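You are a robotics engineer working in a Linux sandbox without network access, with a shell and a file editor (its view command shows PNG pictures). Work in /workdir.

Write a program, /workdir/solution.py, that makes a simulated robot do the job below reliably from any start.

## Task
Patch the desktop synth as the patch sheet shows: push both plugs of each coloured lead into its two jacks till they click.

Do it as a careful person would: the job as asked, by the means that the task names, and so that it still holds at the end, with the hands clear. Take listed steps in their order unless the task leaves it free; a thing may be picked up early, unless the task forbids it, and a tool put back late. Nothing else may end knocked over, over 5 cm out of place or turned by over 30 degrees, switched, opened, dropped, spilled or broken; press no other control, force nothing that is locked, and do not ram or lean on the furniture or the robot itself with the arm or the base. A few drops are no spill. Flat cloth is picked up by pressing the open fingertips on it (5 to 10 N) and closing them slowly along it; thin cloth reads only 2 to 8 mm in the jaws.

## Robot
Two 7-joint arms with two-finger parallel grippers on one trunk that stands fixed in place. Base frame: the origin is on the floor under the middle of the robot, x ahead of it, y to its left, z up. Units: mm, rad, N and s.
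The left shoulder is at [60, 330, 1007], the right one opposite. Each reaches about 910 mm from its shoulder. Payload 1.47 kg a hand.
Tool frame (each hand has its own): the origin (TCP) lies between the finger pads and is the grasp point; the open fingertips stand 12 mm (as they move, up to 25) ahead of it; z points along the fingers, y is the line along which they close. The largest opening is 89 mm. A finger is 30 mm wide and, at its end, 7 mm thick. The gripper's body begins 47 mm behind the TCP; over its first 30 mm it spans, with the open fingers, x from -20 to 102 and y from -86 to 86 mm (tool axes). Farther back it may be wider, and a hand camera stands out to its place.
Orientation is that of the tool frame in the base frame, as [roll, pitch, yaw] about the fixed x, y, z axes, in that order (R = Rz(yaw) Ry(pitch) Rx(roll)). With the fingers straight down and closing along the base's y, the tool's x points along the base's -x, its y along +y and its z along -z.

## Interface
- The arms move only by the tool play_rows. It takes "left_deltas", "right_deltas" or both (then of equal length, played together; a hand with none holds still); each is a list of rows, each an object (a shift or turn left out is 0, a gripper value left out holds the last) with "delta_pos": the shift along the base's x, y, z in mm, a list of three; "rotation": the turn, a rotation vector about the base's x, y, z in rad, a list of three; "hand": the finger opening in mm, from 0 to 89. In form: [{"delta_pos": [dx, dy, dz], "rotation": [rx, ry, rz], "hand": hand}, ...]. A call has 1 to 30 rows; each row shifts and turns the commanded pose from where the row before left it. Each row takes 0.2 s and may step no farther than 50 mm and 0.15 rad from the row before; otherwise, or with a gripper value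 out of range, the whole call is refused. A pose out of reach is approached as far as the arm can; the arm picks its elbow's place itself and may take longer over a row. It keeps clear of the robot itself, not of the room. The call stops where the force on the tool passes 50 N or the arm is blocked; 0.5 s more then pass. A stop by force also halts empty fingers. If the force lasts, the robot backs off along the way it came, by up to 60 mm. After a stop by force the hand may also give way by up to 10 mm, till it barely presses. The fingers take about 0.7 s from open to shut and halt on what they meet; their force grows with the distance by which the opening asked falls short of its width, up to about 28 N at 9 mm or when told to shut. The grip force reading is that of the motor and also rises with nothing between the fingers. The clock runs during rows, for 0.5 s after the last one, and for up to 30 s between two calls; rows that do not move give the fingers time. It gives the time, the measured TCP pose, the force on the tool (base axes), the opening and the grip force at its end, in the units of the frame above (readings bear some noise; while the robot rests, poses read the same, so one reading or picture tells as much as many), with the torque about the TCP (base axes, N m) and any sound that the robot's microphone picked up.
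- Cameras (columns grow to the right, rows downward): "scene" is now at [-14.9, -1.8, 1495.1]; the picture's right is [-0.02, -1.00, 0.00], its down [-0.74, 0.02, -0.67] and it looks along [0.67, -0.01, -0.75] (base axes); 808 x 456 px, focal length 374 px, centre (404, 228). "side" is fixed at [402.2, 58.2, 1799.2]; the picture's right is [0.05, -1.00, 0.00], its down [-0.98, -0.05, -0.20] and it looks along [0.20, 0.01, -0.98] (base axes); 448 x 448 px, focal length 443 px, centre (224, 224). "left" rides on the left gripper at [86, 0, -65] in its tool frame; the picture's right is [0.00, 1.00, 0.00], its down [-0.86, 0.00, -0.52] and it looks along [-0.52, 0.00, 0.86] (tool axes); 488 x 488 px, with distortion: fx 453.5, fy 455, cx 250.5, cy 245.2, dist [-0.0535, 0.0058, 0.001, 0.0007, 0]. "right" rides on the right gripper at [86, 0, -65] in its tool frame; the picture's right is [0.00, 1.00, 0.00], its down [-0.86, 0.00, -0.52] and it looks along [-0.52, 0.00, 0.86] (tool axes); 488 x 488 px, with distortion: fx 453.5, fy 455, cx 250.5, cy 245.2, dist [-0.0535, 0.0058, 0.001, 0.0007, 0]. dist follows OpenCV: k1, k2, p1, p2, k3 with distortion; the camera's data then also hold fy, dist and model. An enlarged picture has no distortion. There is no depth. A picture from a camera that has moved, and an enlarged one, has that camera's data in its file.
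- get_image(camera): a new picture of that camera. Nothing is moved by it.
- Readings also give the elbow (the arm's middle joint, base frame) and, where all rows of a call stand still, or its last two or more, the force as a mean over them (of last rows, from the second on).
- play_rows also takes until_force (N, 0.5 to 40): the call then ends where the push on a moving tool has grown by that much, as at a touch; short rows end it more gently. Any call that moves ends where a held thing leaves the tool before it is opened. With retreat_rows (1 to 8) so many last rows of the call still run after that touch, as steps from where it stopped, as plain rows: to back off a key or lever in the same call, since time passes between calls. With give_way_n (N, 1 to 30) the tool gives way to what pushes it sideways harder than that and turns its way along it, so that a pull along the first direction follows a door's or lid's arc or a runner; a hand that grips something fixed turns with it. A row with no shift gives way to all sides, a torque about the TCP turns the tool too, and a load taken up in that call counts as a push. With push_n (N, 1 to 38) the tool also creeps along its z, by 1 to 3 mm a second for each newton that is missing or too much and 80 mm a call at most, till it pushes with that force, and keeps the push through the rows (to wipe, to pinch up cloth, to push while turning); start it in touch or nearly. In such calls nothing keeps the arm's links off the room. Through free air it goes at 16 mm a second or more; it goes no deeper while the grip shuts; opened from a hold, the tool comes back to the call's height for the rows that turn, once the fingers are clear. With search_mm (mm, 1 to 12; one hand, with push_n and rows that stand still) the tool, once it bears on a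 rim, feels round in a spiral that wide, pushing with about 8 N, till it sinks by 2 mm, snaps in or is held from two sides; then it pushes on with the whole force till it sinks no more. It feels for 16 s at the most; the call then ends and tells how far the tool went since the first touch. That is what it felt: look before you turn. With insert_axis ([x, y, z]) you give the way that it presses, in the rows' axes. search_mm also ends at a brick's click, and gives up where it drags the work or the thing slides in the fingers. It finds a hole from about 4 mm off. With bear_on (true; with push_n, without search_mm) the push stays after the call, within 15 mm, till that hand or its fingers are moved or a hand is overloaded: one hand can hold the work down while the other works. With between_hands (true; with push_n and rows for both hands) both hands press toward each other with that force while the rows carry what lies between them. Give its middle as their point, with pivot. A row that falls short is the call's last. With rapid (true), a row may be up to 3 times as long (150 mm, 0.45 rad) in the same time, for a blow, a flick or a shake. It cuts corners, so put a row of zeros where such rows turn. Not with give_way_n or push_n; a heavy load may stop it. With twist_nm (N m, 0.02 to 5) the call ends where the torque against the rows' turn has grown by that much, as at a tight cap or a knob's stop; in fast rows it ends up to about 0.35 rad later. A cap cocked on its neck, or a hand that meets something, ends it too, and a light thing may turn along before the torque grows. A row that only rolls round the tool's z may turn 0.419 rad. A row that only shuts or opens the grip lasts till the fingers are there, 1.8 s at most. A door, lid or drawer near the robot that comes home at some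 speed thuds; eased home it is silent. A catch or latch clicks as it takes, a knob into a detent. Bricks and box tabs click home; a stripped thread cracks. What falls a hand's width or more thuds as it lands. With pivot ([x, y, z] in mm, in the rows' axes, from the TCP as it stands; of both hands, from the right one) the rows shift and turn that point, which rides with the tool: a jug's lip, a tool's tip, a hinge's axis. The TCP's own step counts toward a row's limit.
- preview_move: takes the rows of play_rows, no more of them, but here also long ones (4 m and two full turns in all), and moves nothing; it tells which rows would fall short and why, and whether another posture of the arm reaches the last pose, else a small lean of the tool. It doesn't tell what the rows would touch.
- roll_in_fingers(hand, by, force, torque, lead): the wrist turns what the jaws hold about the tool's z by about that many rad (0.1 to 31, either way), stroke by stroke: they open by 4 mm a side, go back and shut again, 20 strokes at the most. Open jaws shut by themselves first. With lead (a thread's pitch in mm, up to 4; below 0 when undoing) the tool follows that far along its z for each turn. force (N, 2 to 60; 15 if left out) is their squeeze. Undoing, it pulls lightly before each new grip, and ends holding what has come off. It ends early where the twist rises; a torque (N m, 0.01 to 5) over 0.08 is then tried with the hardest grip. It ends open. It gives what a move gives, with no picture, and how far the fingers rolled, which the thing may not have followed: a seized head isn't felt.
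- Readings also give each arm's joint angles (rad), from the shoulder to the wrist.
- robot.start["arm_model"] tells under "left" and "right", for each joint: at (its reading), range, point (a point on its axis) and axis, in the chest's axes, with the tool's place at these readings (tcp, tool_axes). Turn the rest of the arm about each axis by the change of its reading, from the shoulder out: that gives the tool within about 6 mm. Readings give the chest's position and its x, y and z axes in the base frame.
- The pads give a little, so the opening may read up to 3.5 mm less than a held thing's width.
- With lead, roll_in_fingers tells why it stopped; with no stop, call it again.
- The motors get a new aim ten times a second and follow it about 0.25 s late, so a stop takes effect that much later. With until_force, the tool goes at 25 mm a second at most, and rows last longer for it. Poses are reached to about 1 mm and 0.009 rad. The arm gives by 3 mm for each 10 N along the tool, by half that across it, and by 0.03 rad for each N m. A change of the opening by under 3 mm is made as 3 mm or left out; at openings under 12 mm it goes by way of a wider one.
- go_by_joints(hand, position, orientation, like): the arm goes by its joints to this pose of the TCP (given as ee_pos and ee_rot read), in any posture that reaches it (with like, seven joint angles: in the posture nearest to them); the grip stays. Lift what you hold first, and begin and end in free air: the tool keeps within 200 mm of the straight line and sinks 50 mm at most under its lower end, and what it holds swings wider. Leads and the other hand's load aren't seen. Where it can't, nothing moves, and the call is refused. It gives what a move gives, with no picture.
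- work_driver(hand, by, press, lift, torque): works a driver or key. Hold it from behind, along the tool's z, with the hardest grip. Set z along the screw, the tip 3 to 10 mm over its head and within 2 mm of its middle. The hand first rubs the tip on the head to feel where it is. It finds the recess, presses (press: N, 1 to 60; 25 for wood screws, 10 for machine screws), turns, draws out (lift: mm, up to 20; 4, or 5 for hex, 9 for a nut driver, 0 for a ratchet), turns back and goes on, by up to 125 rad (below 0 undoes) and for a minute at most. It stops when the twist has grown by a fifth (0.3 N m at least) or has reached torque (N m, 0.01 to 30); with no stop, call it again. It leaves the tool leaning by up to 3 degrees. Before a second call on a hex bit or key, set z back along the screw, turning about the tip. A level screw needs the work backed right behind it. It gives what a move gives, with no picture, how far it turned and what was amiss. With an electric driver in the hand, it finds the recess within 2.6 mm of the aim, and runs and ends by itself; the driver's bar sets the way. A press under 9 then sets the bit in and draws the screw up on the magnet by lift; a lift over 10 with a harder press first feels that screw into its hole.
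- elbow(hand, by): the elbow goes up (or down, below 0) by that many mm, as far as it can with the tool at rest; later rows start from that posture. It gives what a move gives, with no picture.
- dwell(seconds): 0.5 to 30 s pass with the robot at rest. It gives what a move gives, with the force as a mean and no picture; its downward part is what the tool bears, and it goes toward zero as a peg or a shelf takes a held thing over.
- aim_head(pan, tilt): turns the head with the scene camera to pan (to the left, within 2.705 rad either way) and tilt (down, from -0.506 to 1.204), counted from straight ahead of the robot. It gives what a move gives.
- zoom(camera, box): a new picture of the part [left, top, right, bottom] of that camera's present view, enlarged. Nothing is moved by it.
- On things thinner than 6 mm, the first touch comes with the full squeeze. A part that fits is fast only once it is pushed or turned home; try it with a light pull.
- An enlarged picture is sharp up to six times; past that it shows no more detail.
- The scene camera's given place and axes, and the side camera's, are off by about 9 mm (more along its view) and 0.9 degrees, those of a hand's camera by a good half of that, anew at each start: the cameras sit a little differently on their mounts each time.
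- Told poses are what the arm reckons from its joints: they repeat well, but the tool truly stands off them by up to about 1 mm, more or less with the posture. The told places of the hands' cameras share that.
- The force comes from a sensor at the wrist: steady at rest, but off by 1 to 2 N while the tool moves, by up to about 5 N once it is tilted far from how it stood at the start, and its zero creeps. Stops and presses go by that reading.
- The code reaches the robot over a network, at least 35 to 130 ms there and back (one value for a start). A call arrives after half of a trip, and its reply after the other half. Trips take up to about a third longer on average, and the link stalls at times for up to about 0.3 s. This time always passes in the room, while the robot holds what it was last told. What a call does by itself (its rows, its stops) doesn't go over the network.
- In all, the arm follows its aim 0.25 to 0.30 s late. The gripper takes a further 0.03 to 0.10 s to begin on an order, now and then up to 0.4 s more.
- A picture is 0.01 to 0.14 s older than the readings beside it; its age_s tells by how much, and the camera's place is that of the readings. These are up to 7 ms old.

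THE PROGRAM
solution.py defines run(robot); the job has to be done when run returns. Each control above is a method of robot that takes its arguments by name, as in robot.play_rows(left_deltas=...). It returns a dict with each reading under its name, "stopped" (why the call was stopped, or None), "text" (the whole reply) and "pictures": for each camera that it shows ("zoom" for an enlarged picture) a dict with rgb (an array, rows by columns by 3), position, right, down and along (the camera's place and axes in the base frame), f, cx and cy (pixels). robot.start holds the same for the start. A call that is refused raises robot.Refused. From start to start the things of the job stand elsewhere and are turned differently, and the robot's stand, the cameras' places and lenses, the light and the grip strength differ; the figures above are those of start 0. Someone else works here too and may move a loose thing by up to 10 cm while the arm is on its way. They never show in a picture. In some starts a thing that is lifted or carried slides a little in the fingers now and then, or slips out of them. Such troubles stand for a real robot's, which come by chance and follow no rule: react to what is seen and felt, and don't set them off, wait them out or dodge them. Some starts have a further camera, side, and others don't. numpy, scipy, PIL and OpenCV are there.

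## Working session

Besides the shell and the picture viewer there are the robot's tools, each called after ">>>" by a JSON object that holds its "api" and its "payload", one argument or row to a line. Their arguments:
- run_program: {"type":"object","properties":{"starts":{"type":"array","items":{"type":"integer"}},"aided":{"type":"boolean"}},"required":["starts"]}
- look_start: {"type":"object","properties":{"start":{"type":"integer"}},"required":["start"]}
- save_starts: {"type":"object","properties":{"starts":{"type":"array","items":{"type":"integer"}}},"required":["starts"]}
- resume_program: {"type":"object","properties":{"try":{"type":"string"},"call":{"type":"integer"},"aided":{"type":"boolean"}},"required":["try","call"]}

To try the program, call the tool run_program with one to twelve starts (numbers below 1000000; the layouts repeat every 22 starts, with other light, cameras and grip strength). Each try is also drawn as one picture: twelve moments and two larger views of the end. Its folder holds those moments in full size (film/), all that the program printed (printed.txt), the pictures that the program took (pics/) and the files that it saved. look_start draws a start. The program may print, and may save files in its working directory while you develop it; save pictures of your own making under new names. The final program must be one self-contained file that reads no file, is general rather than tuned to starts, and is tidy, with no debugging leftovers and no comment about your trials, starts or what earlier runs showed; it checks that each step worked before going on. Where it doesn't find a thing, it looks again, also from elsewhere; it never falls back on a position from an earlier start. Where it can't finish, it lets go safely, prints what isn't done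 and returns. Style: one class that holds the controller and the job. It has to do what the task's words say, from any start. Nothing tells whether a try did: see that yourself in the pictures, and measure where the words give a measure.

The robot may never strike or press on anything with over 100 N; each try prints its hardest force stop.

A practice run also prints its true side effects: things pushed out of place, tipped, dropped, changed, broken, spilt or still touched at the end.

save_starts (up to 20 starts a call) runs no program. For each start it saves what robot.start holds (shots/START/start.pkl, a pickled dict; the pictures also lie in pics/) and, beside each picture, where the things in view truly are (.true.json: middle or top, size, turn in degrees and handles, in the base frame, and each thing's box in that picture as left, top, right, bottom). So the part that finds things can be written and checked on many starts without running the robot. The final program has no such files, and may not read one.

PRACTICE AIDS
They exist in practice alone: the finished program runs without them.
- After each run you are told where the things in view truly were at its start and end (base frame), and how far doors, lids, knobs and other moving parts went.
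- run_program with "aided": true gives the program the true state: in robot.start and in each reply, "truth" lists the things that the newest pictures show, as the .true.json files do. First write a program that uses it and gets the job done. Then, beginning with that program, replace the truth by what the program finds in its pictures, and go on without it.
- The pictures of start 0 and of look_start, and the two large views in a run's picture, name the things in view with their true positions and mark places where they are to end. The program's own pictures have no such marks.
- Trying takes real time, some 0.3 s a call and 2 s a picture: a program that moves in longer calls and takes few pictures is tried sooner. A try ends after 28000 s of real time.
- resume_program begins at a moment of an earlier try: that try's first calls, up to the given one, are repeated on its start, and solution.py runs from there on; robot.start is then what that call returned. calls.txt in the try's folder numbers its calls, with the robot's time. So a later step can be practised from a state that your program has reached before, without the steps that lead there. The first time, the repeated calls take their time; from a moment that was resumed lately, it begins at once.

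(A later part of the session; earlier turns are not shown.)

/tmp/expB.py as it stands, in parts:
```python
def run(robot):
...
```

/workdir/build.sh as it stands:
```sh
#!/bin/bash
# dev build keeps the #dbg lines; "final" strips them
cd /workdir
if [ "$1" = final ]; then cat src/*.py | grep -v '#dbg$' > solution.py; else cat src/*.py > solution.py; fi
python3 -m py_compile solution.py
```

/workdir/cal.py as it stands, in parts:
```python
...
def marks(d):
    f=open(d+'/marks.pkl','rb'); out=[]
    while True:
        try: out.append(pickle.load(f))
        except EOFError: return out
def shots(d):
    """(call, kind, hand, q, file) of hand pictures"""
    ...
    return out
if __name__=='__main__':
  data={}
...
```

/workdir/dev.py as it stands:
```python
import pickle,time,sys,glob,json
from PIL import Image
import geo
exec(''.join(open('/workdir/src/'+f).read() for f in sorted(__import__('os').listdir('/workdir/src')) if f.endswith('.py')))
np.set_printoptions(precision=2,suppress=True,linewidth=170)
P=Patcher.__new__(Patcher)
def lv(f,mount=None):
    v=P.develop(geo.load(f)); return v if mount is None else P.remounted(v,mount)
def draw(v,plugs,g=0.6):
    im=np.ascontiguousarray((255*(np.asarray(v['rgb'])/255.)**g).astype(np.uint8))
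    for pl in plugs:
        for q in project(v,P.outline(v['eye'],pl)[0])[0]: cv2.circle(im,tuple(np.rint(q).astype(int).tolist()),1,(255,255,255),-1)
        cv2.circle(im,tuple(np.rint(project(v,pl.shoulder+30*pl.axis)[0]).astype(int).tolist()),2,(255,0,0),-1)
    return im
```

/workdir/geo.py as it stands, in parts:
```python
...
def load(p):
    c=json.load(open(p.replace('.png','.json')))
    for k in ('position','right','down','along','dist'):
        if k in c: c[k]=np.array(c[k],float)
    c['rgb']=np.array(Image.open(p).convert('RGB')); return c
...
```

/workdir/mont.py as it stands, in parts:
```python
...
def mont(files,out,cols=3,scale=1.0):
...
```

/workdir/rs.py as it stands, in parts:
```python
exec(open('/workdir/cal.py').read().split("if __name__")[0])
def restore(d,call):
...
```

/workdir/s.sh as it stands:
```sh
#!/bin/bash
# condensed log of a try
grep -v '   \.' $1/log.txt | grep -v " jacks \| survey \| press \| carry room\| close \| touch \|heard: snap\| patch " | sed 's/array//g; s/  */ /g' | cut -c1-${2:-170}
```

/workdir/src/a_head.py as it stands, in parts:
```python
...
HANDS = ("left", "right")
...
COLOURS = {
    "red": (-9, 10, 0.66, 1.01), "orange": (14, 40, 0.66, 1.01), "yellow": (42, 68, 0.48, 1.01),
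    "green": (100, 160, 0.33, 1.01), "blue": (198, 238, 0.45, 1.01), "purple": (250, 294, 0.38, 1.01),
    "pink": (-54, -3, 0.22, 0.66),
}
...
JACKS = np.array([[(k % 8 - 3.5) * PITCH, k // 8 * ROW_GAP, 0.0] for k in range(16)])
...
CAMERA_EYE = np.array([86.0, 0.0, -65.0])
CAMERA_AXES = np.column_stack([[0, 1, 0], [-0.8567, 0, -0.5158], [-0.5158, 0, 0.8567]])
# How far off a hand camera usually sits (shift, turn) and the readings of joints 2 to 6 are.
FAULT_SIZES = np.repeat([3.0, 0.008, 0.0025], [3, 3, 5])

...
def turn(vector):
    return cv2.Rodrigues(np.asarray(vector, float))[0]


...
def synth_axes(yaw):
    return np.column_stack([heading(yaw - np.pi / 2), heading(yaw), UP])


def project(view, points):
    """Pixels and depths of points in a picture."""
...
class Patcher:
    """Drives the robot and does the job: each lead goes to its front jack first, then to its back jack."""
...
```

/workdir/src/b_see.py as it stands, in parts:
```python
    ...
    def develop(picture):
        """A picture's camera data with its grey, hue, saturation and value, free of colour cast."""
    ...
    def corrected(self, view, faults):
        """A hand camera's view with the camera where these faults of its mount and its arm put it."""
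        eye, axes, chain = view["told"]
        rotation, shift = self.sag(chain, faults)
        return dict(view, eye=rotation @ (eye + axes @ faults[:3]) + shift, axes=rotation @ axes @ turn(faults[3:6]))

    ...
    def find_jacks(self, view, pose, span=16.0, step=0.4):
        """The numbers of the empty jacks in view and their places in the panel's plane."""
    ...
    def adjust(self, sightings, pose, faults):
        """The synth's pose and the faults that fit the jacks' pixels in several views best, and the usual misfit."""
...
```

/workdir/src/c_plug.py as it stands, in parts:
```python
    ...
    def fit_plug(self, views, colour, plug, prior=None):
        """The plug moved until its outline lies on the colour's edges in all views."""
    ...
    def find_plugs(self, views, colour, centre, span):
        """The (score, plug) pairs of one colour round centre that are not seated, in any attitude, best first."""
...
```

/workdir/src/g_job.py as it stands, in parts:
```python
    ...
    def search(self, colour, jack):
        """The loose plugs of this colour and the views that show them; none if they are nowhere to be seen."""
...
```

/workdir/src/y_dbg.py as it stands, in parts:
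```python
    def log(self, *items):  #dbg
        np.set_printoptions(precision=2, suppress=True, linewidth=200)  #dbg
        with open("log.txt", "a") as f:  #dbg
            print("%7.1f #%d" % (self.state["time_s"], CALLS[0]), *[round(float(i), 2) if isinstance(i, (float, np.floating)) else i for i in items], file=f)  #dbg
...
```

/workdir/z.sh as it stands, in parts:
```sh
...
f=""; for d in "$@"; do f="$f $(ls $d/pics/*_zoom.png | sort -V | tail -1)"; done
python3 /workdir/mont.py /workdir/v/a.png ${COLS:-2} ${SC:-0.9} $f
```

```bash
cd /workdir && ./build.sh; cat > /tmp/c6.py <<'EOF'
exec(open('/workdir/cal.py').read().split("if __name__")[0])
D={}
for s in (2,3,4,5,7,8,9,14):
    rec,syn,fa,places,models=pickle.load(open(f'/workdir/runs/023_start{s}/rec.pkl','rb'))
    p=Patcher.__new__(Patcher); p.seated=set()
    for h in HANDS:
        L=[]
        for tag,hh,q,v in rec:
            if hh!=h or tag not in('cal','hover'): continue
            e,a,ch=v['told']
            w=P.develop({'rgb':v['rgb'],'position':e,'right':a[:,0],'down':a[:,1],'along':a[:,2],**{k:v[k] for k in('f','fy','cx','cy','dist')}}); w['told']=v['told']
            c=P.corrected(w,fa[h]); n,pl=p.find_jacks(c,syn[h],span=5.0)
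            if len(n)>=2: L.append((tag,{k:c[k] for k in('told','f','fy','cx','cy','dist')},np.array(n),project(c,pl)[0],q))
        D[s,h]=(L,syn[h],fa[h])
pickle.dump(D,open('/workdir/cal3.pkl','wb'))
EOF
python3 /tmp/c6.py; cat > /tmp/c7.py <<'EOF'
exec(open('/workdir/cal.py').read().split("if __name__")[0])
D=pickle.load(open('/workdir/cal3.pkl','rb')); tot=[]
for key,(L,pose,f0) in D.items():
    S=[x[1:4] for x in L if x[0]=='cal']; row=[]; tt=[]
    for sj in (1e-6,0.0005,0.001,0.0017,0.0025):
        FAULT_SIZES=np.repeat([3.0,0.008,sj],[3,3,5])
        po,fa,mis=P.adjust(S,pose,np.zeros(11)); j=po[:3]+JACKS@synth_axes(po[3]).T; e=[]
        for tag,v,n,pix,q in L:
            if tag=='hover':
                c=P.corrected(v,fa); pr,dep=project(c,j[n]); e.append(np.linalg.norm(np.median(pr-pix,0))*dep.mean()/454)
        row.append('%.2f m%.2f z%.1f'%(np.mean(e or [0]),mis,po[2])); tt.append(np.mean(e or [0]))
    tot.append(tt); print(key,len(S),len(e),' | '.join(row))
print(np.mean(tot,0))
EOF
python3 /tmp/c7.py
```

```text
(2, 'left') 8 5 0.16 m0.08 z788.7 | 0.14 m0.06 z788.6 | 0.14 m0.06 z788.5 | 0.14 m0.06 z788.5 | 0.14 m0.06 z788.5
(2, 'right') 8 5 0.36 m0.17 z788.7 | 0.17 m0.07 z788.7 | 0.16 m0.07 z788.6 | 0.16 m0.07 z788.5 | 0.16 m0.07 z788.5
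(3, 'left') 8 5 0.25 m0.10 z789.3 | 0.25 m0.08 z789.0 | 0.25 m0.08 z789.0 | 0.24 m0.09 z789.0 | 0.24 m0.09 z789.0
(3, 'right') 8 5 0.15 m0.08 z789.2 | 0.23 m0.05 z789.0 | 0.24 m0.05 z789.0 | 0.24 m0.04 z789.0 | 0.24 m0.04 z789.0
(4, 'left') 8 5 0.15 m0.11 z789.2 | 0.24 m0.07 z788.8 | 0.24 m0.07 z788.7 | 0.25 m0.07 z788.7 | 0.25 m0.07 z788.7
(4, 'right') 8 5 1.01 m0.21 z791.8 | 0.40 m0.09 z789.4 | 0.26 m0.08 z788.9 | 0.23 m0.08 z788.8 | 0.22 m0.08 z788.7
(5, 'left') 8 5 0.15 m0.11 z788.9 | 0.10 m0.07 z789.0 | 0.11 m0.07 z789.0 | 0.11 m0.07 z789.0 | 0.11 m0.07 z789.0
(5, 'right') 8 5 0.29 m0.11 z789.5 | 0.35 m0.07 z789.0 | 0.34 m0.07 z788.9 | 0.34 m0.07 z788.9 | 0.34 m0.07 z788.8
(7, 'left') 8 5 0.28 m0.11 z789.0 | 0.19 m0.06 z788.6 | 0.18 m0.06 z788.5 | 0.18 m0.06 z788.5 | 0.18 m0.06 z788.5
(7, 'right') 8 5 0.34 m0.18 z788.0 | 0.11 m0.06 z788.7 | 0.12 m0.06 z788.7 | 0.13 m0.05 z788.7 | 0.13 m0.05 z788.7
(8, 'left') 8 5 0.94 m0.27 z789.2 | 0.30 m0.08 z789.4 | 0.33 m0.07 z789.5 | 0.34 m0.07 z789.6 | 0.34 m0.07 z789.6
(8, 'right') 8 5 0.28 m0.15 z788.9 | 0.08 m0.07 z788.8 | 0.08 m0.07 z788.8 | 0.08 m0.07 z788.9 | 0.08 m0.07 z788.9
(9, 'left') 8 5 0.34 m0.09 z788.3 | 0.28 m0.08 z788.7 | 0.29 m0.08 z788.8 | 0.30 m0.08 z788.8 | 0.30 m0.08 z788.8
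(9, 'right') 8 4 0.23 m0.12 z788.5 | 0.13 m0.12 z789.3 | 0.12 m0.11 z789.5 | 0.12 m0.11 z789.6 | 0.12 m0.11 z789.6
(14, 'left') 8 5 0.47 m0.09 z789.2 | 0.20 m0.04 z789.1 | 0.20 m0.05 z789.0 | 0.20 m0.05 z789.0 | 0.20 m0.05 z789.0
(14, 'right') 8 5 0.45 m0.15 z789.3 | 0.16 m0.07 z789.2 | 0.16 m0.06 z789.2 | 0.16 m0.06 z789.1 | 0.16 m0.06 z789.1
[0.37 0.21 0.2  0.2  0.2 ]
```

```bash
cd /workdir && sed -i 's/\[3.0, 0.008, 0.0025\]/[3.0, 0.008, 0.002]/' src/a_head.py && cat > pv.py <<'EOF'
exec(open('/workdir/cal.py').read().split("if __name__")[0])
def loadrec(s):
    rec,syn,fa,places,models=pickle.load(open(f'/workdir/runs/023_start{s}/rec.pkl','rb'))
    out={}
    for tag,h,q,v in rec:
        if tag in COLOURS:
            e,a,ch=v['told']
            w=P.develop({'rgb':v['rgb'],'position':e,'right':a[:,0],'down':a[:,1],'along':a[:,2],**{k:v[k] for k in('f','fy','cx','cy','dist')}}); w['told']=v['told']
            out.setdefault(tag,[h,syn[h],places[tag],[]])[3].append(P.corrected(w,fa[h]))
    return out
def truth(s,c):
    T=[]
    for cam in ('scene','side'):
        f=f'/workdir/shots/{s}/pics/000_{cam}.true.json'
        if os.path.exists(f): T+=[tuple(x['centre'])+(x['yaw'],x['tilt']) for x in json.load(open(f))['things'] if x['name']==c+' patch plug']
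    return np.array(sorted(set(T))).reshape(-1,5)
if __name__=='__main__':
  for s in (2,3,4,5,7,8,9,14):
    for c,(h,syn,place,views) in loadrec(s).items():
        P.synth=syn; P.seated=set(); T=truth(s,c); row=[]
        for sc,pl in P.find_plugs(views[:2],c,place,105):
            _,fr=P.fit_plug(views[:2],c,pl); mid=fr.shoulder-15*fr.axis; cen=pl.shoulder-5*pl.axis
            d=min((cen-t[:3] for t in T),key=np.linalg.norm,default=None)
            row.append('%.2f z%.1f t%.0f/%.0f %s'%(sc,mid[2]-737,np.degrees(np.arcsin(fr.axis[2])),np.degrees(np.arcsin(pl.axis[2])),'' if d is None else d.round(1)))
        print(s,c,h[0],len(views),' | '.join(row))
EOF
python3 pv.py
```

```text
2 green l 2 1.00 z0.4 t-4/-0 [-1.5 -0.6  0.7] | 1.00 z0.6 t-6/-0 [-0.9 -0.3  1. ]
2 purple l 2 0.99 z0.2 t-0/-0  | 0.99 z0.2 t-0/-0 
2 blue l 2 0.98 z-0.1 t1/0 [-1.6 -0.2 -0.1] | 0.97 z-0.1 t2/0 [-1.8 -0.9 -0.1]
2 orange l 2 1.00 z0.4 t-1/-0 [-1.4 -0.2  0.4] | 1.00 z0.4 t-1/-0 [-1.3 -0.3  0.4]
2 yellow r 2 1.00 z0.9 t-3/-0 [0.3 0.8 1.1] | 1.00 z1.1 t-2/-0 [0.5 0.4 1.2]
2 red r 2 0.97 z-0.3 t2/0 [ 0.8  0.3 -0.4] | 0.97 z-0.3 t1/0 [ 0.5  0.3 -0.3]
2 pink r 2 1.00 z1.7 t0/0  | 0.99 z1.6 t1/0 
3 purple l 2 1.00 z1.2 t4/0  | 1.00 z1.0 t2/0 
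3 green l 2 1.00 z0.6 t1/0 [-0.5 -0.3  0.7] | 1.00 z0.6 t1/0 [-0.2 -0.9  0.7]
3 blue l 2 0.97 z1.6 t1/0 [-0.6  0.1  1.5] | 0.97 z1.9 t0/-0 [-0.4  0.2  1.9]
3 orange l 2 1.00 z1.7 t-2/-0 [-0.6 -0.1  1.8] | 0.99 z1.2 t0/-0 [-1.2 -0.3  1.2]
3 red r 2 1.00 z1.1 t0/0 [0.7 1.4 1.1] | 0.99 z0.9 t0/0 [1.  0.6 0.8]
3 yellow r 2 1.00 z-0.1 t-0/0 [ 1.   1.5 -0.1] | 1.00 z-0.1 t-6/0 [ 0.7  1.3 -0. ]
3 pink r 2 0.99 z0.6 t-3/-0  | 0.96 z1.0 t-2/-0 
4 purple l 2 0.99 z1.6 t-1/-0  | 0.99 z1.4 t-1/-0 
4 green l 2 1.00 z3.4 t20/20 [-2.2  0.5  6.8] | 0.98 z1.3 t-9/-0 [-0.1 -1.2  1. ]
4 orange l 2 1.00 z1.7 t-1/-0 [-0.5 -0.4  1.8] | 1.00 z1.6 t0/0 [-0.6 -0.4  1.6]
4 blue l 2 0.97 z1.0 t3/0 [-1.3 -0.4  0.7] | 0.95 z-1.1 t-4/-0 [-1.  -0.4 -0.2] | 0.87 z23.3 t62/61 [-3.6 13.5 35.4]
4 yellow r 2 1.00 z2.1 t1/0 [-0.1  1.9  2.1] | 1.00 z1.9 t1/0 [-0.5  1.1  2. ]
4 red r 2 1.00 z1.1 t-0/-0 [0.1 1.  1.3] | 0.99 z0.9 t-2/-0 [0.1 1.7 1.3]
4 pink r 2 1.00 z1.7 t-3/-0  | 1.00 z3.2 t2/1  | 0.70 z63.6 t-5/-5 
5 purple l 2 1.00 z0.2 t-0/-0  | 0.97 z0.1 t0/0 
5 green l 2 1.00 z-1.1 t-2/-0 [ 0.5  1.9 -1.1] | 1.00 z-1.4 t-1/-0 [ 0.7  1.5 -1.3]
5 orange l 2 1.00 z-0.8 t0/-0 [-0.3  2.2 -0.8] | 1.00 z-1.1 t0/-0 [ 0.5  1.1 -1.1]
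5 blue l 2 0.99 z0.9 t-1/-0 [0.4 1.5 0.9] | 0.98 z0.6 t0/0 [-0.4  2.3  0.6]
5 yellow r 2 1.00 z1.1 t-8/-0 [0.9 0.1 1. ] | 1.00 z1.1 t-7/-0 [0.7 0.7 1. ] | 0.85 z30.7 t73/73 [ -6.4 -15.8  40.5]
5 pink r 2 1.00 z1.3 t0/0  | 1.00 z0.9 t-0/0  | 0.72 z65.4 t-6/-8 
5 red r 2 1.00 z-0.3 t-2/-0 [ 1.1  0.1 -0.1] | 0.98 z-0.2 t-1/-0 [ 1.   0.9 -0.2]
7 green l 2 1.00 z0.3 t0/0 [1.  0.3 0.3] | 1.00 z0.5 t0/0 [1.1 0.6 0.4]
7 orange l 2 1.00 z1.0 t-1/-0 [0.1 0.1 1.2] | 1.00 z0.9 t-1/-0 [0.8 0.5 1. ]
7 blue l 2 0.97 z1.1 t3/0 [0.6 0.3 1. ] | 0.97 z1.1 t6/0 [0.5 0.6 0.8]
7 purple r 2 1.00 z0.4 t-1/-0  | 1.00 z2.0 t25/26  | 0.87 z31.1 t83/84 
7 red r 2 0.97 z0.2 t0/0 [0.1 1.1 0.2] | 0.97 z0.2 t0/0 [0.2 0.6 0.2]
7 yellow r 2 1.00 z0.2 t1/0 [0.6 0.5 0.1] | 1.00 z0.2 t-0/-0 [-0.1  0.4  0.2]
7 pink r 2 0.97 z0.4 t2/0  | 0.97 z0.4 t2/0 
8 green l 2 1.00 z0.2 t-3/-0 [-2.4 -2.2  0.1] | 1.00 z0.3 t-3/-0 [-2.4 -1.4  0. ]
8 orange l 2 1.00 z-0.7 t-0/-0 [-1.2 -2.2 -0.7] | 1.00 z-1.2 t-0/-0 [-2.2 -2.3 -1.2] | 0.61 z62.3 t1/-6 [-5.5 22.  63.3]
8 blue l 2 0.97 z-0.6 t0/0 [-2.2 -2.  -0.6] | 0.97 z-0.7 t0/0 [-1.4 -2.8 -0.7]
8 purple r 2 1.00 z1.3 t-9/-0  | 0.99 z1.2 t-7/-0 
8 yellow r 2 1.00 z1.3 t-0/-0 [-0.1  1.8  1.3] | 1.00 z1.4 t-0/0 [-0.4  1.5  1.4]
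8 red r 2 0.97 z0.7 t-1/-0 [-0.4  1.5  0.8] | 0.97 z0.2 t-2/-0 [-0.1  1.6  0.1]
8 pink r 2 1.00 z2.3 t-1/-0  | 0.80 z1.6 t-4/-0 
9 yellow l 2 1.00 z1.3 t0/0 [ 1.1 -1.4  1.3] | 0.98 z1.2 t-0/-0 [ 1.  -1.3  1.2]
9 purple l 2 1.00 z1.3 t-1/-0  | 1.00 z1.3 t-1/-0 
9 green l 2 1.00 z0.6 t-0/-0 [ 0.6 -0.7  0.6] | 1.00 z0.7 t-3/-0 [ 1.2 -0.7  0.8]
9 pink l 2 0.98 z0.1 t0/0  | 0.97 z2.3 t18/19 
9 blue l 2 1.00 z-0.1 t-0/-0 [ 1.4 -0.6 -0.1] | 1.00 z-0.0 t1/0 [ 0.8 -0.6 -0.1] | 0.74 z35.8 t10/7 [-8.7  9.5 39.2]
9 orange l 2 1.00 z0.2 t-1/-0 [ 1.  -1.7  0.3] | 1.00 z0.3 t-0/-0 [ 1.  -0.9  0.3]
9 red l 2 1.00 z0.6 t-4/-0 [ 1.3 -0.9  1. ] | 1.00 z0.1 t-0/-0 [ 0.7 -1.6  0.2]
14 purple l 2 1.00 z1.4 t1/0  | 1.00 z1.7 t1/0 
14 green l 2 1.00 z1.6 t-3/-0 [-0.5 -1.6  1.8] | 1.00 z1.6 t-4/-0 [-1.1 -1.6  1.9]
14 blue l 2 1.00 z1.2 t-3/-0 [-0.8 -1.5  1.3] | 0.95 z1.5 t4/0 [-0.5 -1.1  0.3]
14 orange l 2 1.00 z0.4 t-2/-0 [-1.  -1.8  0.5] | 0.97 z0.5 t-1/-0 [-0.5 -1.   0.6]
14 yellow r 2 1.00 z-0.2 t-1/-0 [ 0.1  1.2 -0.1] | 1.00 z0.1 t-1/-0 [-0.1  0.4  0.1]
14 red r 2 0.98 z0.8 t0/-0 [-0.   0.9  0.8] | 0.97 z0.8 t0/0 [-0.   0.8  0.8]
14 pink r 2 1.00 z0.5 t0/0  | 1.00 z-0.5 t-3/-0  | 0.70 z60.8 t-3/-3 
```

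```bash
cd /workdir && cat > /tmp/h1.py <<'EOF'
exec(open('/workdir/cal.py').read().split("if __name__")[0])
# per insertion: held at grip, gauge, pecks, hover picture
R=[]
for s in (2,3,4,5,7,8,9,14):
    d=f'/workdir/runs/021_start{s}'; sh={n:(h,f) for n,k,h,q,f in shots(d)}
    held=None
    for l in open(d+'/log.txt'):
        n=int(re.search(r'#(\d+)',l)[1]) if '#' in l else 0
        if '====' in l: what=l.split()[-2:]
        m=re.search(r'\d grip (\S+) \[(.*?)\] (\S+) (\S+)',l)
        if m: held=(np.array([float(x) for x in m[2].split()]),float(m[3]),float(m[4]))
        if ' hover ' in l: R.append(dict(s=s,what=what,held=held,n=n,hand=sh[n][0],f=sh[n][1],g=[],p=[]))
        if ' gauge ' in l: R[-1]['g'].append(float(l.split()[-1]))
        if ' peck ' in l:
            if not R[-1]['p']: R[-1]['f2']=sh[max(k for k in sh if k<n)][1]
            R[-1]['p'].append([float(x) for x in l.split()[3:6]])
pickle.dump(R,open('/workdir/ins.pkl','wb'))
for i,r in enumerate(R):
    if len(r['p'])>3: print(i,r['s'],r['what'],r['held'],r['g'],len(r['p']),' '.join('(%g,%g)%.0f'%tuple(p) for p in r['p']))
print(np.bincount([len(r['p']) for r in R]))
EOF
python3 /tmp/h1.py
```

```text
Traceback (most recent call last):
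  File "/tmp/h1.py", line 12, in <module>
    if ' hover ' in l: R.append(dict(s=s,what=what,held=held,n=n,hand=sh[n][0],f=sh[n][1],g=[],p=[]))
                                                                      ~~^^^
KeyError: 717
```

```bash
cd /workdir && sed -i "s/hand=sh\[n\]\[0\],f=sh\[n\]\[1\]/hand=sh[max(k for k in sh if k<=n)][0],f=sh[max(k for k in sh if k<=n)][1]/; s/n=int(re.search(r'#(\\\\d+)',l)\[1\]) if '#' in l else 0/n=int(re.search(r'#(\\\\d+)',l)[1]) if '#' in l else n/" /tmp/h1.py && python3 /tmp/h1.py
```

```text
23 3 ['yellow', '10'] (array([-3.79, -0.  , 32.95]), -42.8, 16.5) [0.8] 25 (0,0)30 (1.5,0)30 (1,-1.5)30 (-3.5,-0)30 (5,0)23 (5.5,0)23 (5.5,1)23 (5.5,0.5)23 (6.5,0.5)28 (4.5,1)27 (5.5,-0.5)23 (5.5,-1)28 (6.5,0.5)28 (4.5,0.5)23 (4.5,1)22 (4.5,1)22 (4.5,0.5)22 (4.5,1.5)23 (4.5,1.5)22 (4.5,1.5)23 (4.5,1.5)29 (4.5,0)22 (4.5,0)22 (4.5,0)22 (4,0.5)22
29 4 ['purple', '13'] (array([-7.17, -0.  , 35.91]), -52.92, 10.0) [-3.9] 30 (0,0)30 (1.5,0)30 (-0,-1.5)30 (-2.5,0.5)30 (-0.5,1.5)30 (5.5,0)30 (-6.5,-0)30 (-4,-3)30 (9.5,0)30 (3,3.5)30 (3.5,-3.5)30 (-4.5,3.5)30 (-10.5,-0)25 (-10.5,0.5)27 (-10.5,-1)24 (-11.5,-0.5)25 (-11,-1)25 (-10.5,-1)28 (-11.5,-0)28 (-10,-1)28 (-11.5,-1)24 (-11.5,-0)24 (-12,-1)24 (-11.5,-0)28 (-11.5,-2)25 (-11.5,-2)25 (-11.5,-2)24 (-12,-1)25 (-11.5,-2)24 (-12,-1.5)24
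32 4 ['yellow', '1'] (array([-8.8 ,  0.  , 24.01]), -78.81, 24.5) [-0.32] 4 (0,0)28 (1.5,0)28 (1,-1.5)29 (1.5,1.5)20
40 4 ['purple', '13'] (array([-14.65,  -0.  ,  31.39]), -44.89, 21.0) [-0.58] 4 (0,0)30 (1.5,0)28 (3,0)28 (2.5,-1.5)21
48 5 ['pink', '6'] (array([-18.8 ,  -0.  ,  25.76]), -79.0, 26.0) [-0.25] 7 (0,0)28 (1.5,0)29 (-2,-0)29 (-0.5,1.5)28 (-0.5,-1.5)29 (6,0)30 (-0.5,-0)22
52 5 ['blue', '3'] (array([-19.42,   0.  ,  24.12]), -79.22, 25.5) [-1.24] 4 (0,0)28 (1.5,0)28 (0.5,1.5)30 (0.5,-1.5)20
53 5 ['blue', '14'] (array([-9.32, -0.  , 32.48]), -56.64, 15.5) [-0.31] 30 (0,0)30 (1.5,0)29 (0.5,1.5)30 (-3,-0)30 (-0,-2)30 (4.5,0)26 (5,-0.5)24 (5.5,0)26 (5.5,-1.5)25 (4.5,-1.5)23 (5.5,-1.5)24 (4.5,-1.5)24 (5.5,-1.5)24 (5,-2)24 (5,-2.5)28 (5,-0.5)23 (5.5,-0.5)23 (6,-1)23 (5.5,-0.5)23 (6.5,-1)27 (4.5,-1)23 (4.5,-1)22 (4.5,-0.5)23 (4.5,-1)23 (4.5,0)27 (5,-2)28 (4.5,0)23 (5,0)27 (5,-1.5)23 (4,-1)23
57 7 ['purple', '7'] (array([-18.44,   0.  ,  22.89]), -73.16, 26.5) [1.58, 1.58, 1.58] 4 (0,0)30 (1.5,0)28 (3,0)29 (1.5,1.5)22
60 7 ['green', '12'] (array([-9.95, -0.  , 29.5 ]), -50.62, 23.0) [0.79] 4 (0,0)28 (1.5,0)28 (1,-1.5)30 (1,1.5)20
63 7 ['blue', '3'] (array([-9.56,  0.  , 23.52]), -79.22, 25.0) [-0.11] 4 (0,0)29 (1.5,-0)30 (-1.5,0)28 (-1.5,-1.5)20
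66 7 ['red', '8'] (array([-14.58,  -0.  ,  32.71]), -59.02, 15.0) [-0.5] 26 (0,0)28 (-1.5,-0)31 (1.5,0)28 (1.5,1.5)29 (1.5,-1.5)29 (2.5,0)28 (1.5,0)28 (4,0)29 (2.5,1)28 (-6,-0)33 (2.5,-1)28 (2.5,-0.5)29 (1.5,-1)28 (4,-2)30 (2.5,0.5)28 (1.5,1)28 (3.5,1.5)28 (5.5,3)29 (3.5,0.5)28 (2,1.5)28 (8.5,-0.5)30 (2.5,3)29 (-3.5,3.5)32 (3.5,1)27 (2.5,0.5)27 (4,0.5)26
69 7 ['pink', '6'] (array([-19.21,  -0.  ,  23.85]), -76.87, 25.5) [0.26] 4 (0,0)27 (-1.5,-0)28 (1.5,0)28 (0,1.5)20
70 7 ['pink', '15'] (array([-15.36,  -0.  ,  33.67]), -63.74, 10.5) [2.39, -1.61] 4 (0,0)29 (1.5,0)28 (1.5,-1.5)30 (1.5,1.5)21
78 8 ['orange', '9'] (array([-2.96,  0.  , 27.  ]), -43.35, 23.5) [-2.15] 4 (0,0)29 (1.5,0)30 (-1.5,-0)27 (-2.5,-0.5)23
81 8 ['blue', '3'] (array([-18.5 ,   0.  ,  25.14]), -76.98, 26.5) [-2.12] 4 (0,0)30 (1.5,0)30 (0,1.5)30 (-2.5,-0.5)21
82 8 ['blue', '14'] (array([-11.66,  -0.  ,  28.03]), -57.14, 24.5) [-0.83] 5 (0,0)28 (-1.5,-0)29 (1.5,0)28 (1,-1.5)27 (-0,-2)25
86 9 ['yellow', '10'] (array([-8.17,  0.  , 26.45]), -63.99, 22.5) [-0.24] 6 (0,0)28 (-1.5,-0)30 (1.5,0)28 (1.5,1.5)27 (2.5,0.5)28 (0.5,1.5)20
90 9 ['green', '12'] (array([-5.17, -0.  , 32.65]), -43.52, 19.0) [-0.85] 4 (0,0)28 (1.5,-0)29 (-0,-1.5)30 (0.5,1.5)21
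91 9 ['pink', '6'] (array([-19.08,  -0.  ,  27.12]), -79.02, 19.0) [0.42] 5 (0,0)29 (1.5,0)30 (-2,-0)28 (-2,-1.5)29 (-2,1.5)20
92 9 ['blue', '3'] (array([-19.05,   0.  ,  25.87]), -79.21, 25.5) [-3.26] 5 (0,0)28 (-1.5,-0)29 (1.5,0)29 (-0,-1.5)29 (0,1.5)21
93 9 ['blue', '14'] (array([-8.81, -0.  , 23.26]), -51.19, 30.0) [-1.14] 5 (0,0)29 (1.5,0)29 (-2,-0)28 (-1,-1.5)30 (-1,1.5)23
94 9 ['orange', '0'] (array([-18.84,  -0.  ,  25.15]), -79.09, 26.0) [-1.57] 5 (0,0)28 (-1.5,0)29 (1.5,-0)29 (0.5,-1.5)30 (0.5,1.5)20
98 9 ['pink', '15'] (array([-17.3 ,   0.  ,  30.02]), -64.02, 18.5) [-1.03] 9 (0,0)30 (1.5,0)30 (0.5,-1.5)30 (-3,-0)30 (5,0)30 (-7,-0)30 (-0.5,3)30 (8.5,0)30 (3.5,3)22
104 14 ['yellow', '10'] (array([-14.57,  -0.  ,  33.24]), -57.93, 14.5) [-3.29] 4 (0,0)29 (1.5,-0)28 (1,-1.5)30 (1,1.5)20
106 14 ['red', '8'] (array([-11.63,  -0.  ,  28.31]), -57.77, 24.0) [-2.33] 7 (0,0)29 (-1.5,-0)30 (1.5,0)28 (1.5,1.5)28 (3,0)29 (1.5,-1.5)30 (1,2)21
110 14 ['blue', '3'] (array([-19.07,   0.  ,  25.39]), -78.75, 26.0) [-4.11] 4 (0,0)29 (1.5,-0)29 (1,1.5)29 (3,1)21
[ 0 60 17 11 13  5  1  2  0  1  0  0  0  0  0  0  0  0  0  0  0  0  0  0  0  1  1  0  0  0  2]
```

```bash
cd /workdir && cat > /tmp/h2.py <<'EOF'
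exec(open('/workdir/cal.py').read().split("if __name__")[0])
R=pickle.load(open('/workdir/ins.pkl','rb')); tiles=[]
for i in [int(a) for a in sys.argv[1:]]:
    r=R[i]; mount=marks(f"/workdir/runs/021_start{r['s']}")[-1][2]['mounts'][r['hand']]
    v=lv(r['f2']); v=dict(v,eye=CAMERA_EYE+CAMERA_AXES@mount[:3],axes=CAMERA_AXES@turn(mount[3:]))
    a=np.radians(r['held'][1]); ax=np.array([np.sin(a),0,np.cos(a)]); sh=r['held'][0]+ax*min(r['g'])
    tip=project(v,sh+30*ax)[0]; im=(255*(np.asarray(v['rgb'])/255.)**0.6).astype(np.uint8)
    x,y=np.rint(tip).astype(int); im=cv2.copyMakeBorder(im,100,100,100,100,0)[y+100-90:y+100+50,x+100-55:x+100+55]
    im=cv2.resize(im,None,fx=3,fy=3,interpolation=cv2.INTER_CUBIC)
    for q,col in ((sh+30*ax,(255,0,0)),(sh,(0,255,0))):
        u=(project(v,q)[0]-[x-55,y-90]+0.5)*3; cv2.circle(im,(int(u[0]),int(u[1])),3,col,-1)
    cv2.putText(im,f"{i} {r['held'][1]:.0f} {r['p'][-1][:2]}",(4,16),0,0.55,(255,255,255),2); tiles.append(im)
Image.fromarray(np.vstack([np.hstack(tiles[k:k+4]) for k in range(0,len(tiles),4)])).save('/workdir/v/a.png')
EOF
python3 /tmp/h2.py 23 29 53 66 98 48 1 104
```

```text
(no output)
```

View /workdir/v/a.png

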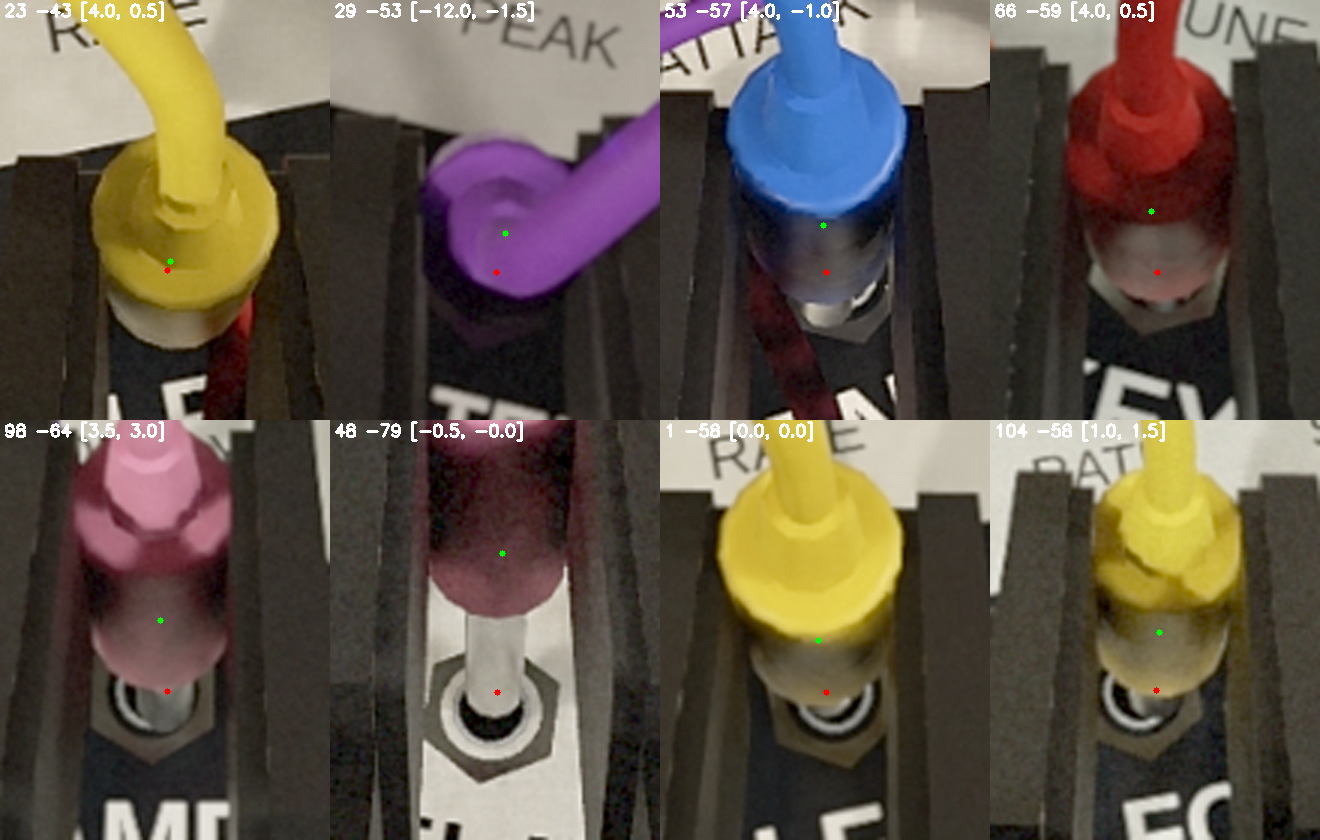

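```bash
cd /workdir && ./s.sh runs/021_start9 200 | awk '$1>765 && $1<845' ; echo; ./s.sh runs/021_start4 200 | awk '$1>1590 && $1<1750' | grep -v peck; echo; grep "press\|top grip\|SETBACK\|peck\|gauge" runs/021_start4/log.txt | awk '$1>1660 && $1<1705' | cut -c1-110
```

```text
 765.3 #482 found pink []
 765.3 #482 found pink []
 765.3 #482 found pink [(0.85, ([208.4, -18.9, -36.3]), ([-0.23, -0.61, -0.76]))]
 803.1 #509 found pink [(0.96, ([207.4, -20.6, -33.6]), ([-0.21, -0.57, -0.79]))]
 803.1 #509 SETBACK pink 15 the plug lies where the fingers cannot take it
 803.1 #511 ==== pink 15
 811.8 #515 follow 0.79 0.79 [0, 2, 3, 4, 9, 11] [-0.03 0.2 0. -0.01]
 822.6 #521 found pink [(0.95, ([208.1, -19.1, -34.8]), ([-0.22, -0.59, -0.78]))]
 839.7 #532 found pink [(0.95, ([207.3, -20.4, -33.4]), ([-0.2 , -0.56, -0.8 ]))]
 839.7 #532 SETBACK pink 15 the plug lies where the fingers cannot take it
 839.7 #534 ==== pink 15

 1591.7 #1001 follow 0.8 0.8 [4, 6, 15] [ 0.07 0.56 0. -0.09]
 1599.3 #1005 found purple []
 1602.4 #1007 found purple []
 1602.4 #1007 found purple [(0.98, ([146.8, -77.9, -39.9]), ([-0.43, -0.67, -0.61]))]
 1602.4 #1007 plan right direct 0.68 [146.77 -77.94 -39.92] [-0.7 -0.17 0.69] [-15.95 0. 30.09] 50.0 24.0 False
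 1613.7 #1014 grip 13.9 [-14.65 -0. 31.39] -44.89 21.0
 1626.3 #1016 hover [] [0. 0. 0.]
 1629.8 #1018 gauge -0.58
 1670.4 #1045 standing grasp 44.89 29.5
 1674.0 #1048 top grip 14.5
 1677.0 #1051 top grip 14.5
 1680.0 #1054 top grip 13.9
 1701.1 #1073 SETBACK purple 13 the plug did not click
 1701.1 #1075 ==== purple 13
 1705.1 #1078 follow 0.79 0.79 [4, 6, 15] [ 0.51 0.02 0. -0. ]
 1709.9 #1082 via parking -11.54
 1719.2 #1086 mend 0.07 [-0.5 -0.81 1.02] True
 1719.2 #1086 SETBACK purple 13 the plug is not seen in its jack
 1719.2 #1088 ==== purple 13
 1722.0 #1090 follow 0.79 0.79 [4, 6, 15] [ 0.47 0.47 0. -0.05]
 1725.7 #1094 found purple [(0.95, ([76. , 25.9, 18.7]), ([-0.59, -0.03, -0.81]))]
 1725.7 #1094 plan right direct 0.79 [76. 25.9 18.74] [-0.79 0.21 0.57] [-13.38 -0. 33.15] 50.0 24.0 False
 1738.8 #1100 grip 14.9 [-13.52 0. 33.41] -50.27 17.0
 1742.1 #1101 SETBACK purple 13 the lead caught on something
 1742.1 #1103 lay at [147. -72. -34.] [-0.71 0.02 -0.71]
 1744.3 #1104 SETBACK in recover the lead caught on something
 1744.3 #1104 lay at [147. -72. -34.] [-0.71 0.02 -0.71]
 1746.1 #1105 SETBACK in recover the lead caught on something
 1749.2 #1107 ==== purple 13

 1660.3 #1036 peck 3.0 0.0 28.32 [0.2 0.  0. ]
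 1664.6 #1039 peck 2.5 -1.5 21.11 [-0.1 -0.3  0.1]
 1665.5 #1040 press 21.14 [ 0.  -1.6  3.4] 13.9 11
 1666.4 #1041 press 20.96 [-1.4 -1.8  6.7] 13.9 11
 1667.2 #1042 press 20.96 [-2.5 -2.6 10.6] 13.9 11
 1668.1 #1043 press 20.82 [-2.3 -1.9 12.9] 13.9 11
 1669.0 #1044 press 20.76 [-4.4 -2.6 16.1] 13.9 11
 1674.0 #1048 top grip 14.5
 1677.0 #1051 top grip 14.5
 1680.0 #1054 top grip 13.9
 1680.8 #1055 press 27.82 [0.5 0.1 1.2] 13.9 11
 1681.7 #1056 press 25.29 [ 0.  -0.2  1.2] 13.9 11
 1682.6 #1057 press 22.41 [ 0.5 -0.7  1. ] 13.9 11
 1683.4 #1058 press 18.89 [ 0.6 -0.2  1.4] 13.9 11
 1684.3 #1059 press 17.61 [ 0.4 -0.5  3.6] 13.9 11
 1685.1 #1060 press 17.55 [ 0.  -0.1  6.4] 13.9 11
 1686.0 #1061 press 17.35 [ 0.8 -0.5  8.2] 13.9 11
 1686.9 #1062 press 17.1 [ 1.3 -0.4 10.9] 13.9 11
 1687.7 #1063 press 16.75 [ 2.4  0.3 12.9] 13.9 11
 1688.6 #1064 press 16.38 [ 2.8  0.9 16.1] 13.9 11
 1689.4 #1065 press 15.58 [ 4.2  1.2 17.3] 13.9 11
 1690.3 #1066 press 14.2 [ 4.9  2.6 19.3] 14.5 11
 1691.2 #1067 press 13.35 [ 5.8  3.7 19.8] 14.5 11
 1692.0 #1068 press 11.41 [ 6.4  3.9 20.9] 14.5 11
 1692.9 #1069 press 9.95 [ 8.   4.5 22.2] 13.9 11
 1693.9 #1070 press -13.75 [0.4 0.7 2.9] 13.9 11
 1701.1 #1073 SETBACK purple 13 the plug did not click
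```

```bash
cd /workdir && cat > pic.py <<'EOF'
"""pic.py DIR CALL... : montage of the pictures taken at or just before/after these calls"""
import sys,glob,os,subprocess
d=sys.argv[1]
calls=[l.split() for l in open(d+'/calls.txt') if l[0].isdigit()]
pics=[f for f in sorted(glob.glob(d+'/pics/*.png'),key=lambda f:int(os.path.basename(f).split('_')[0])) if not os.path.basename(f).startswith('000')]
nums=[int(c[0]) for c in calls if c[3] in('get_image','zoom')]
fs=[]
for a in sys.argv[2:]:
    n=int(a.strip('+z'))
    if a.endswith('z'): fs.append(next(f for k,f in zip(nums,pics) if k>=n and 'zoom' in f))
    else: fs.append([f for k,f in zip(nums,pics) if k<=n][-1])
print(fs)
subprocess.run(['python3','/workdir/mont.py','/workdir/v/a.png',os.environ.get('COLS','3'),os.environ.get('SC','0.9')]+fs)
EOF
cat mont.py; COLS=2 python3 pic.py runs/021_start9 500 509 509z
```

```text
import sys
from PIL import Image, ImageDraw
def mont(files,out,cols=3,scale=1.0):
    ims=[Image.open(f).convert('RGB') for f in files]
    ims=[m.resize((int(m.width*scale),int(m.height*scale)),Image.LANCZOS) for m in ims]
    w=max(m.width for m in ims); h=max(m.height for m in ims)
    cols=min(cols,len(ims)); rows=(len(ims)+cols-1)//cols
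    W=Image.new('RGB',(w*cols,h*rows)); d=ImageDraw.Draw(W)
    for i,(m,f) in enumerate(zip(ims,files)):
        W.paste(m,((i%cols)*w,(i//cols)*h)); d.text(((i%cols)*w+3,(i//cols)*h+3),f.split('/')[-1],fill=(255,255,0))
    W.save(out)
if __name__=='__main__':
    mont(sys.argv[4:],sys.argv[1],int(sys.argv[2]),float(sys.argv[3]))
['runs/021_start9/pics/548_right.png', 'runs/021_start9/pics/558_right.png', 'runs/021_start9/pics/560_zoom.png']
```

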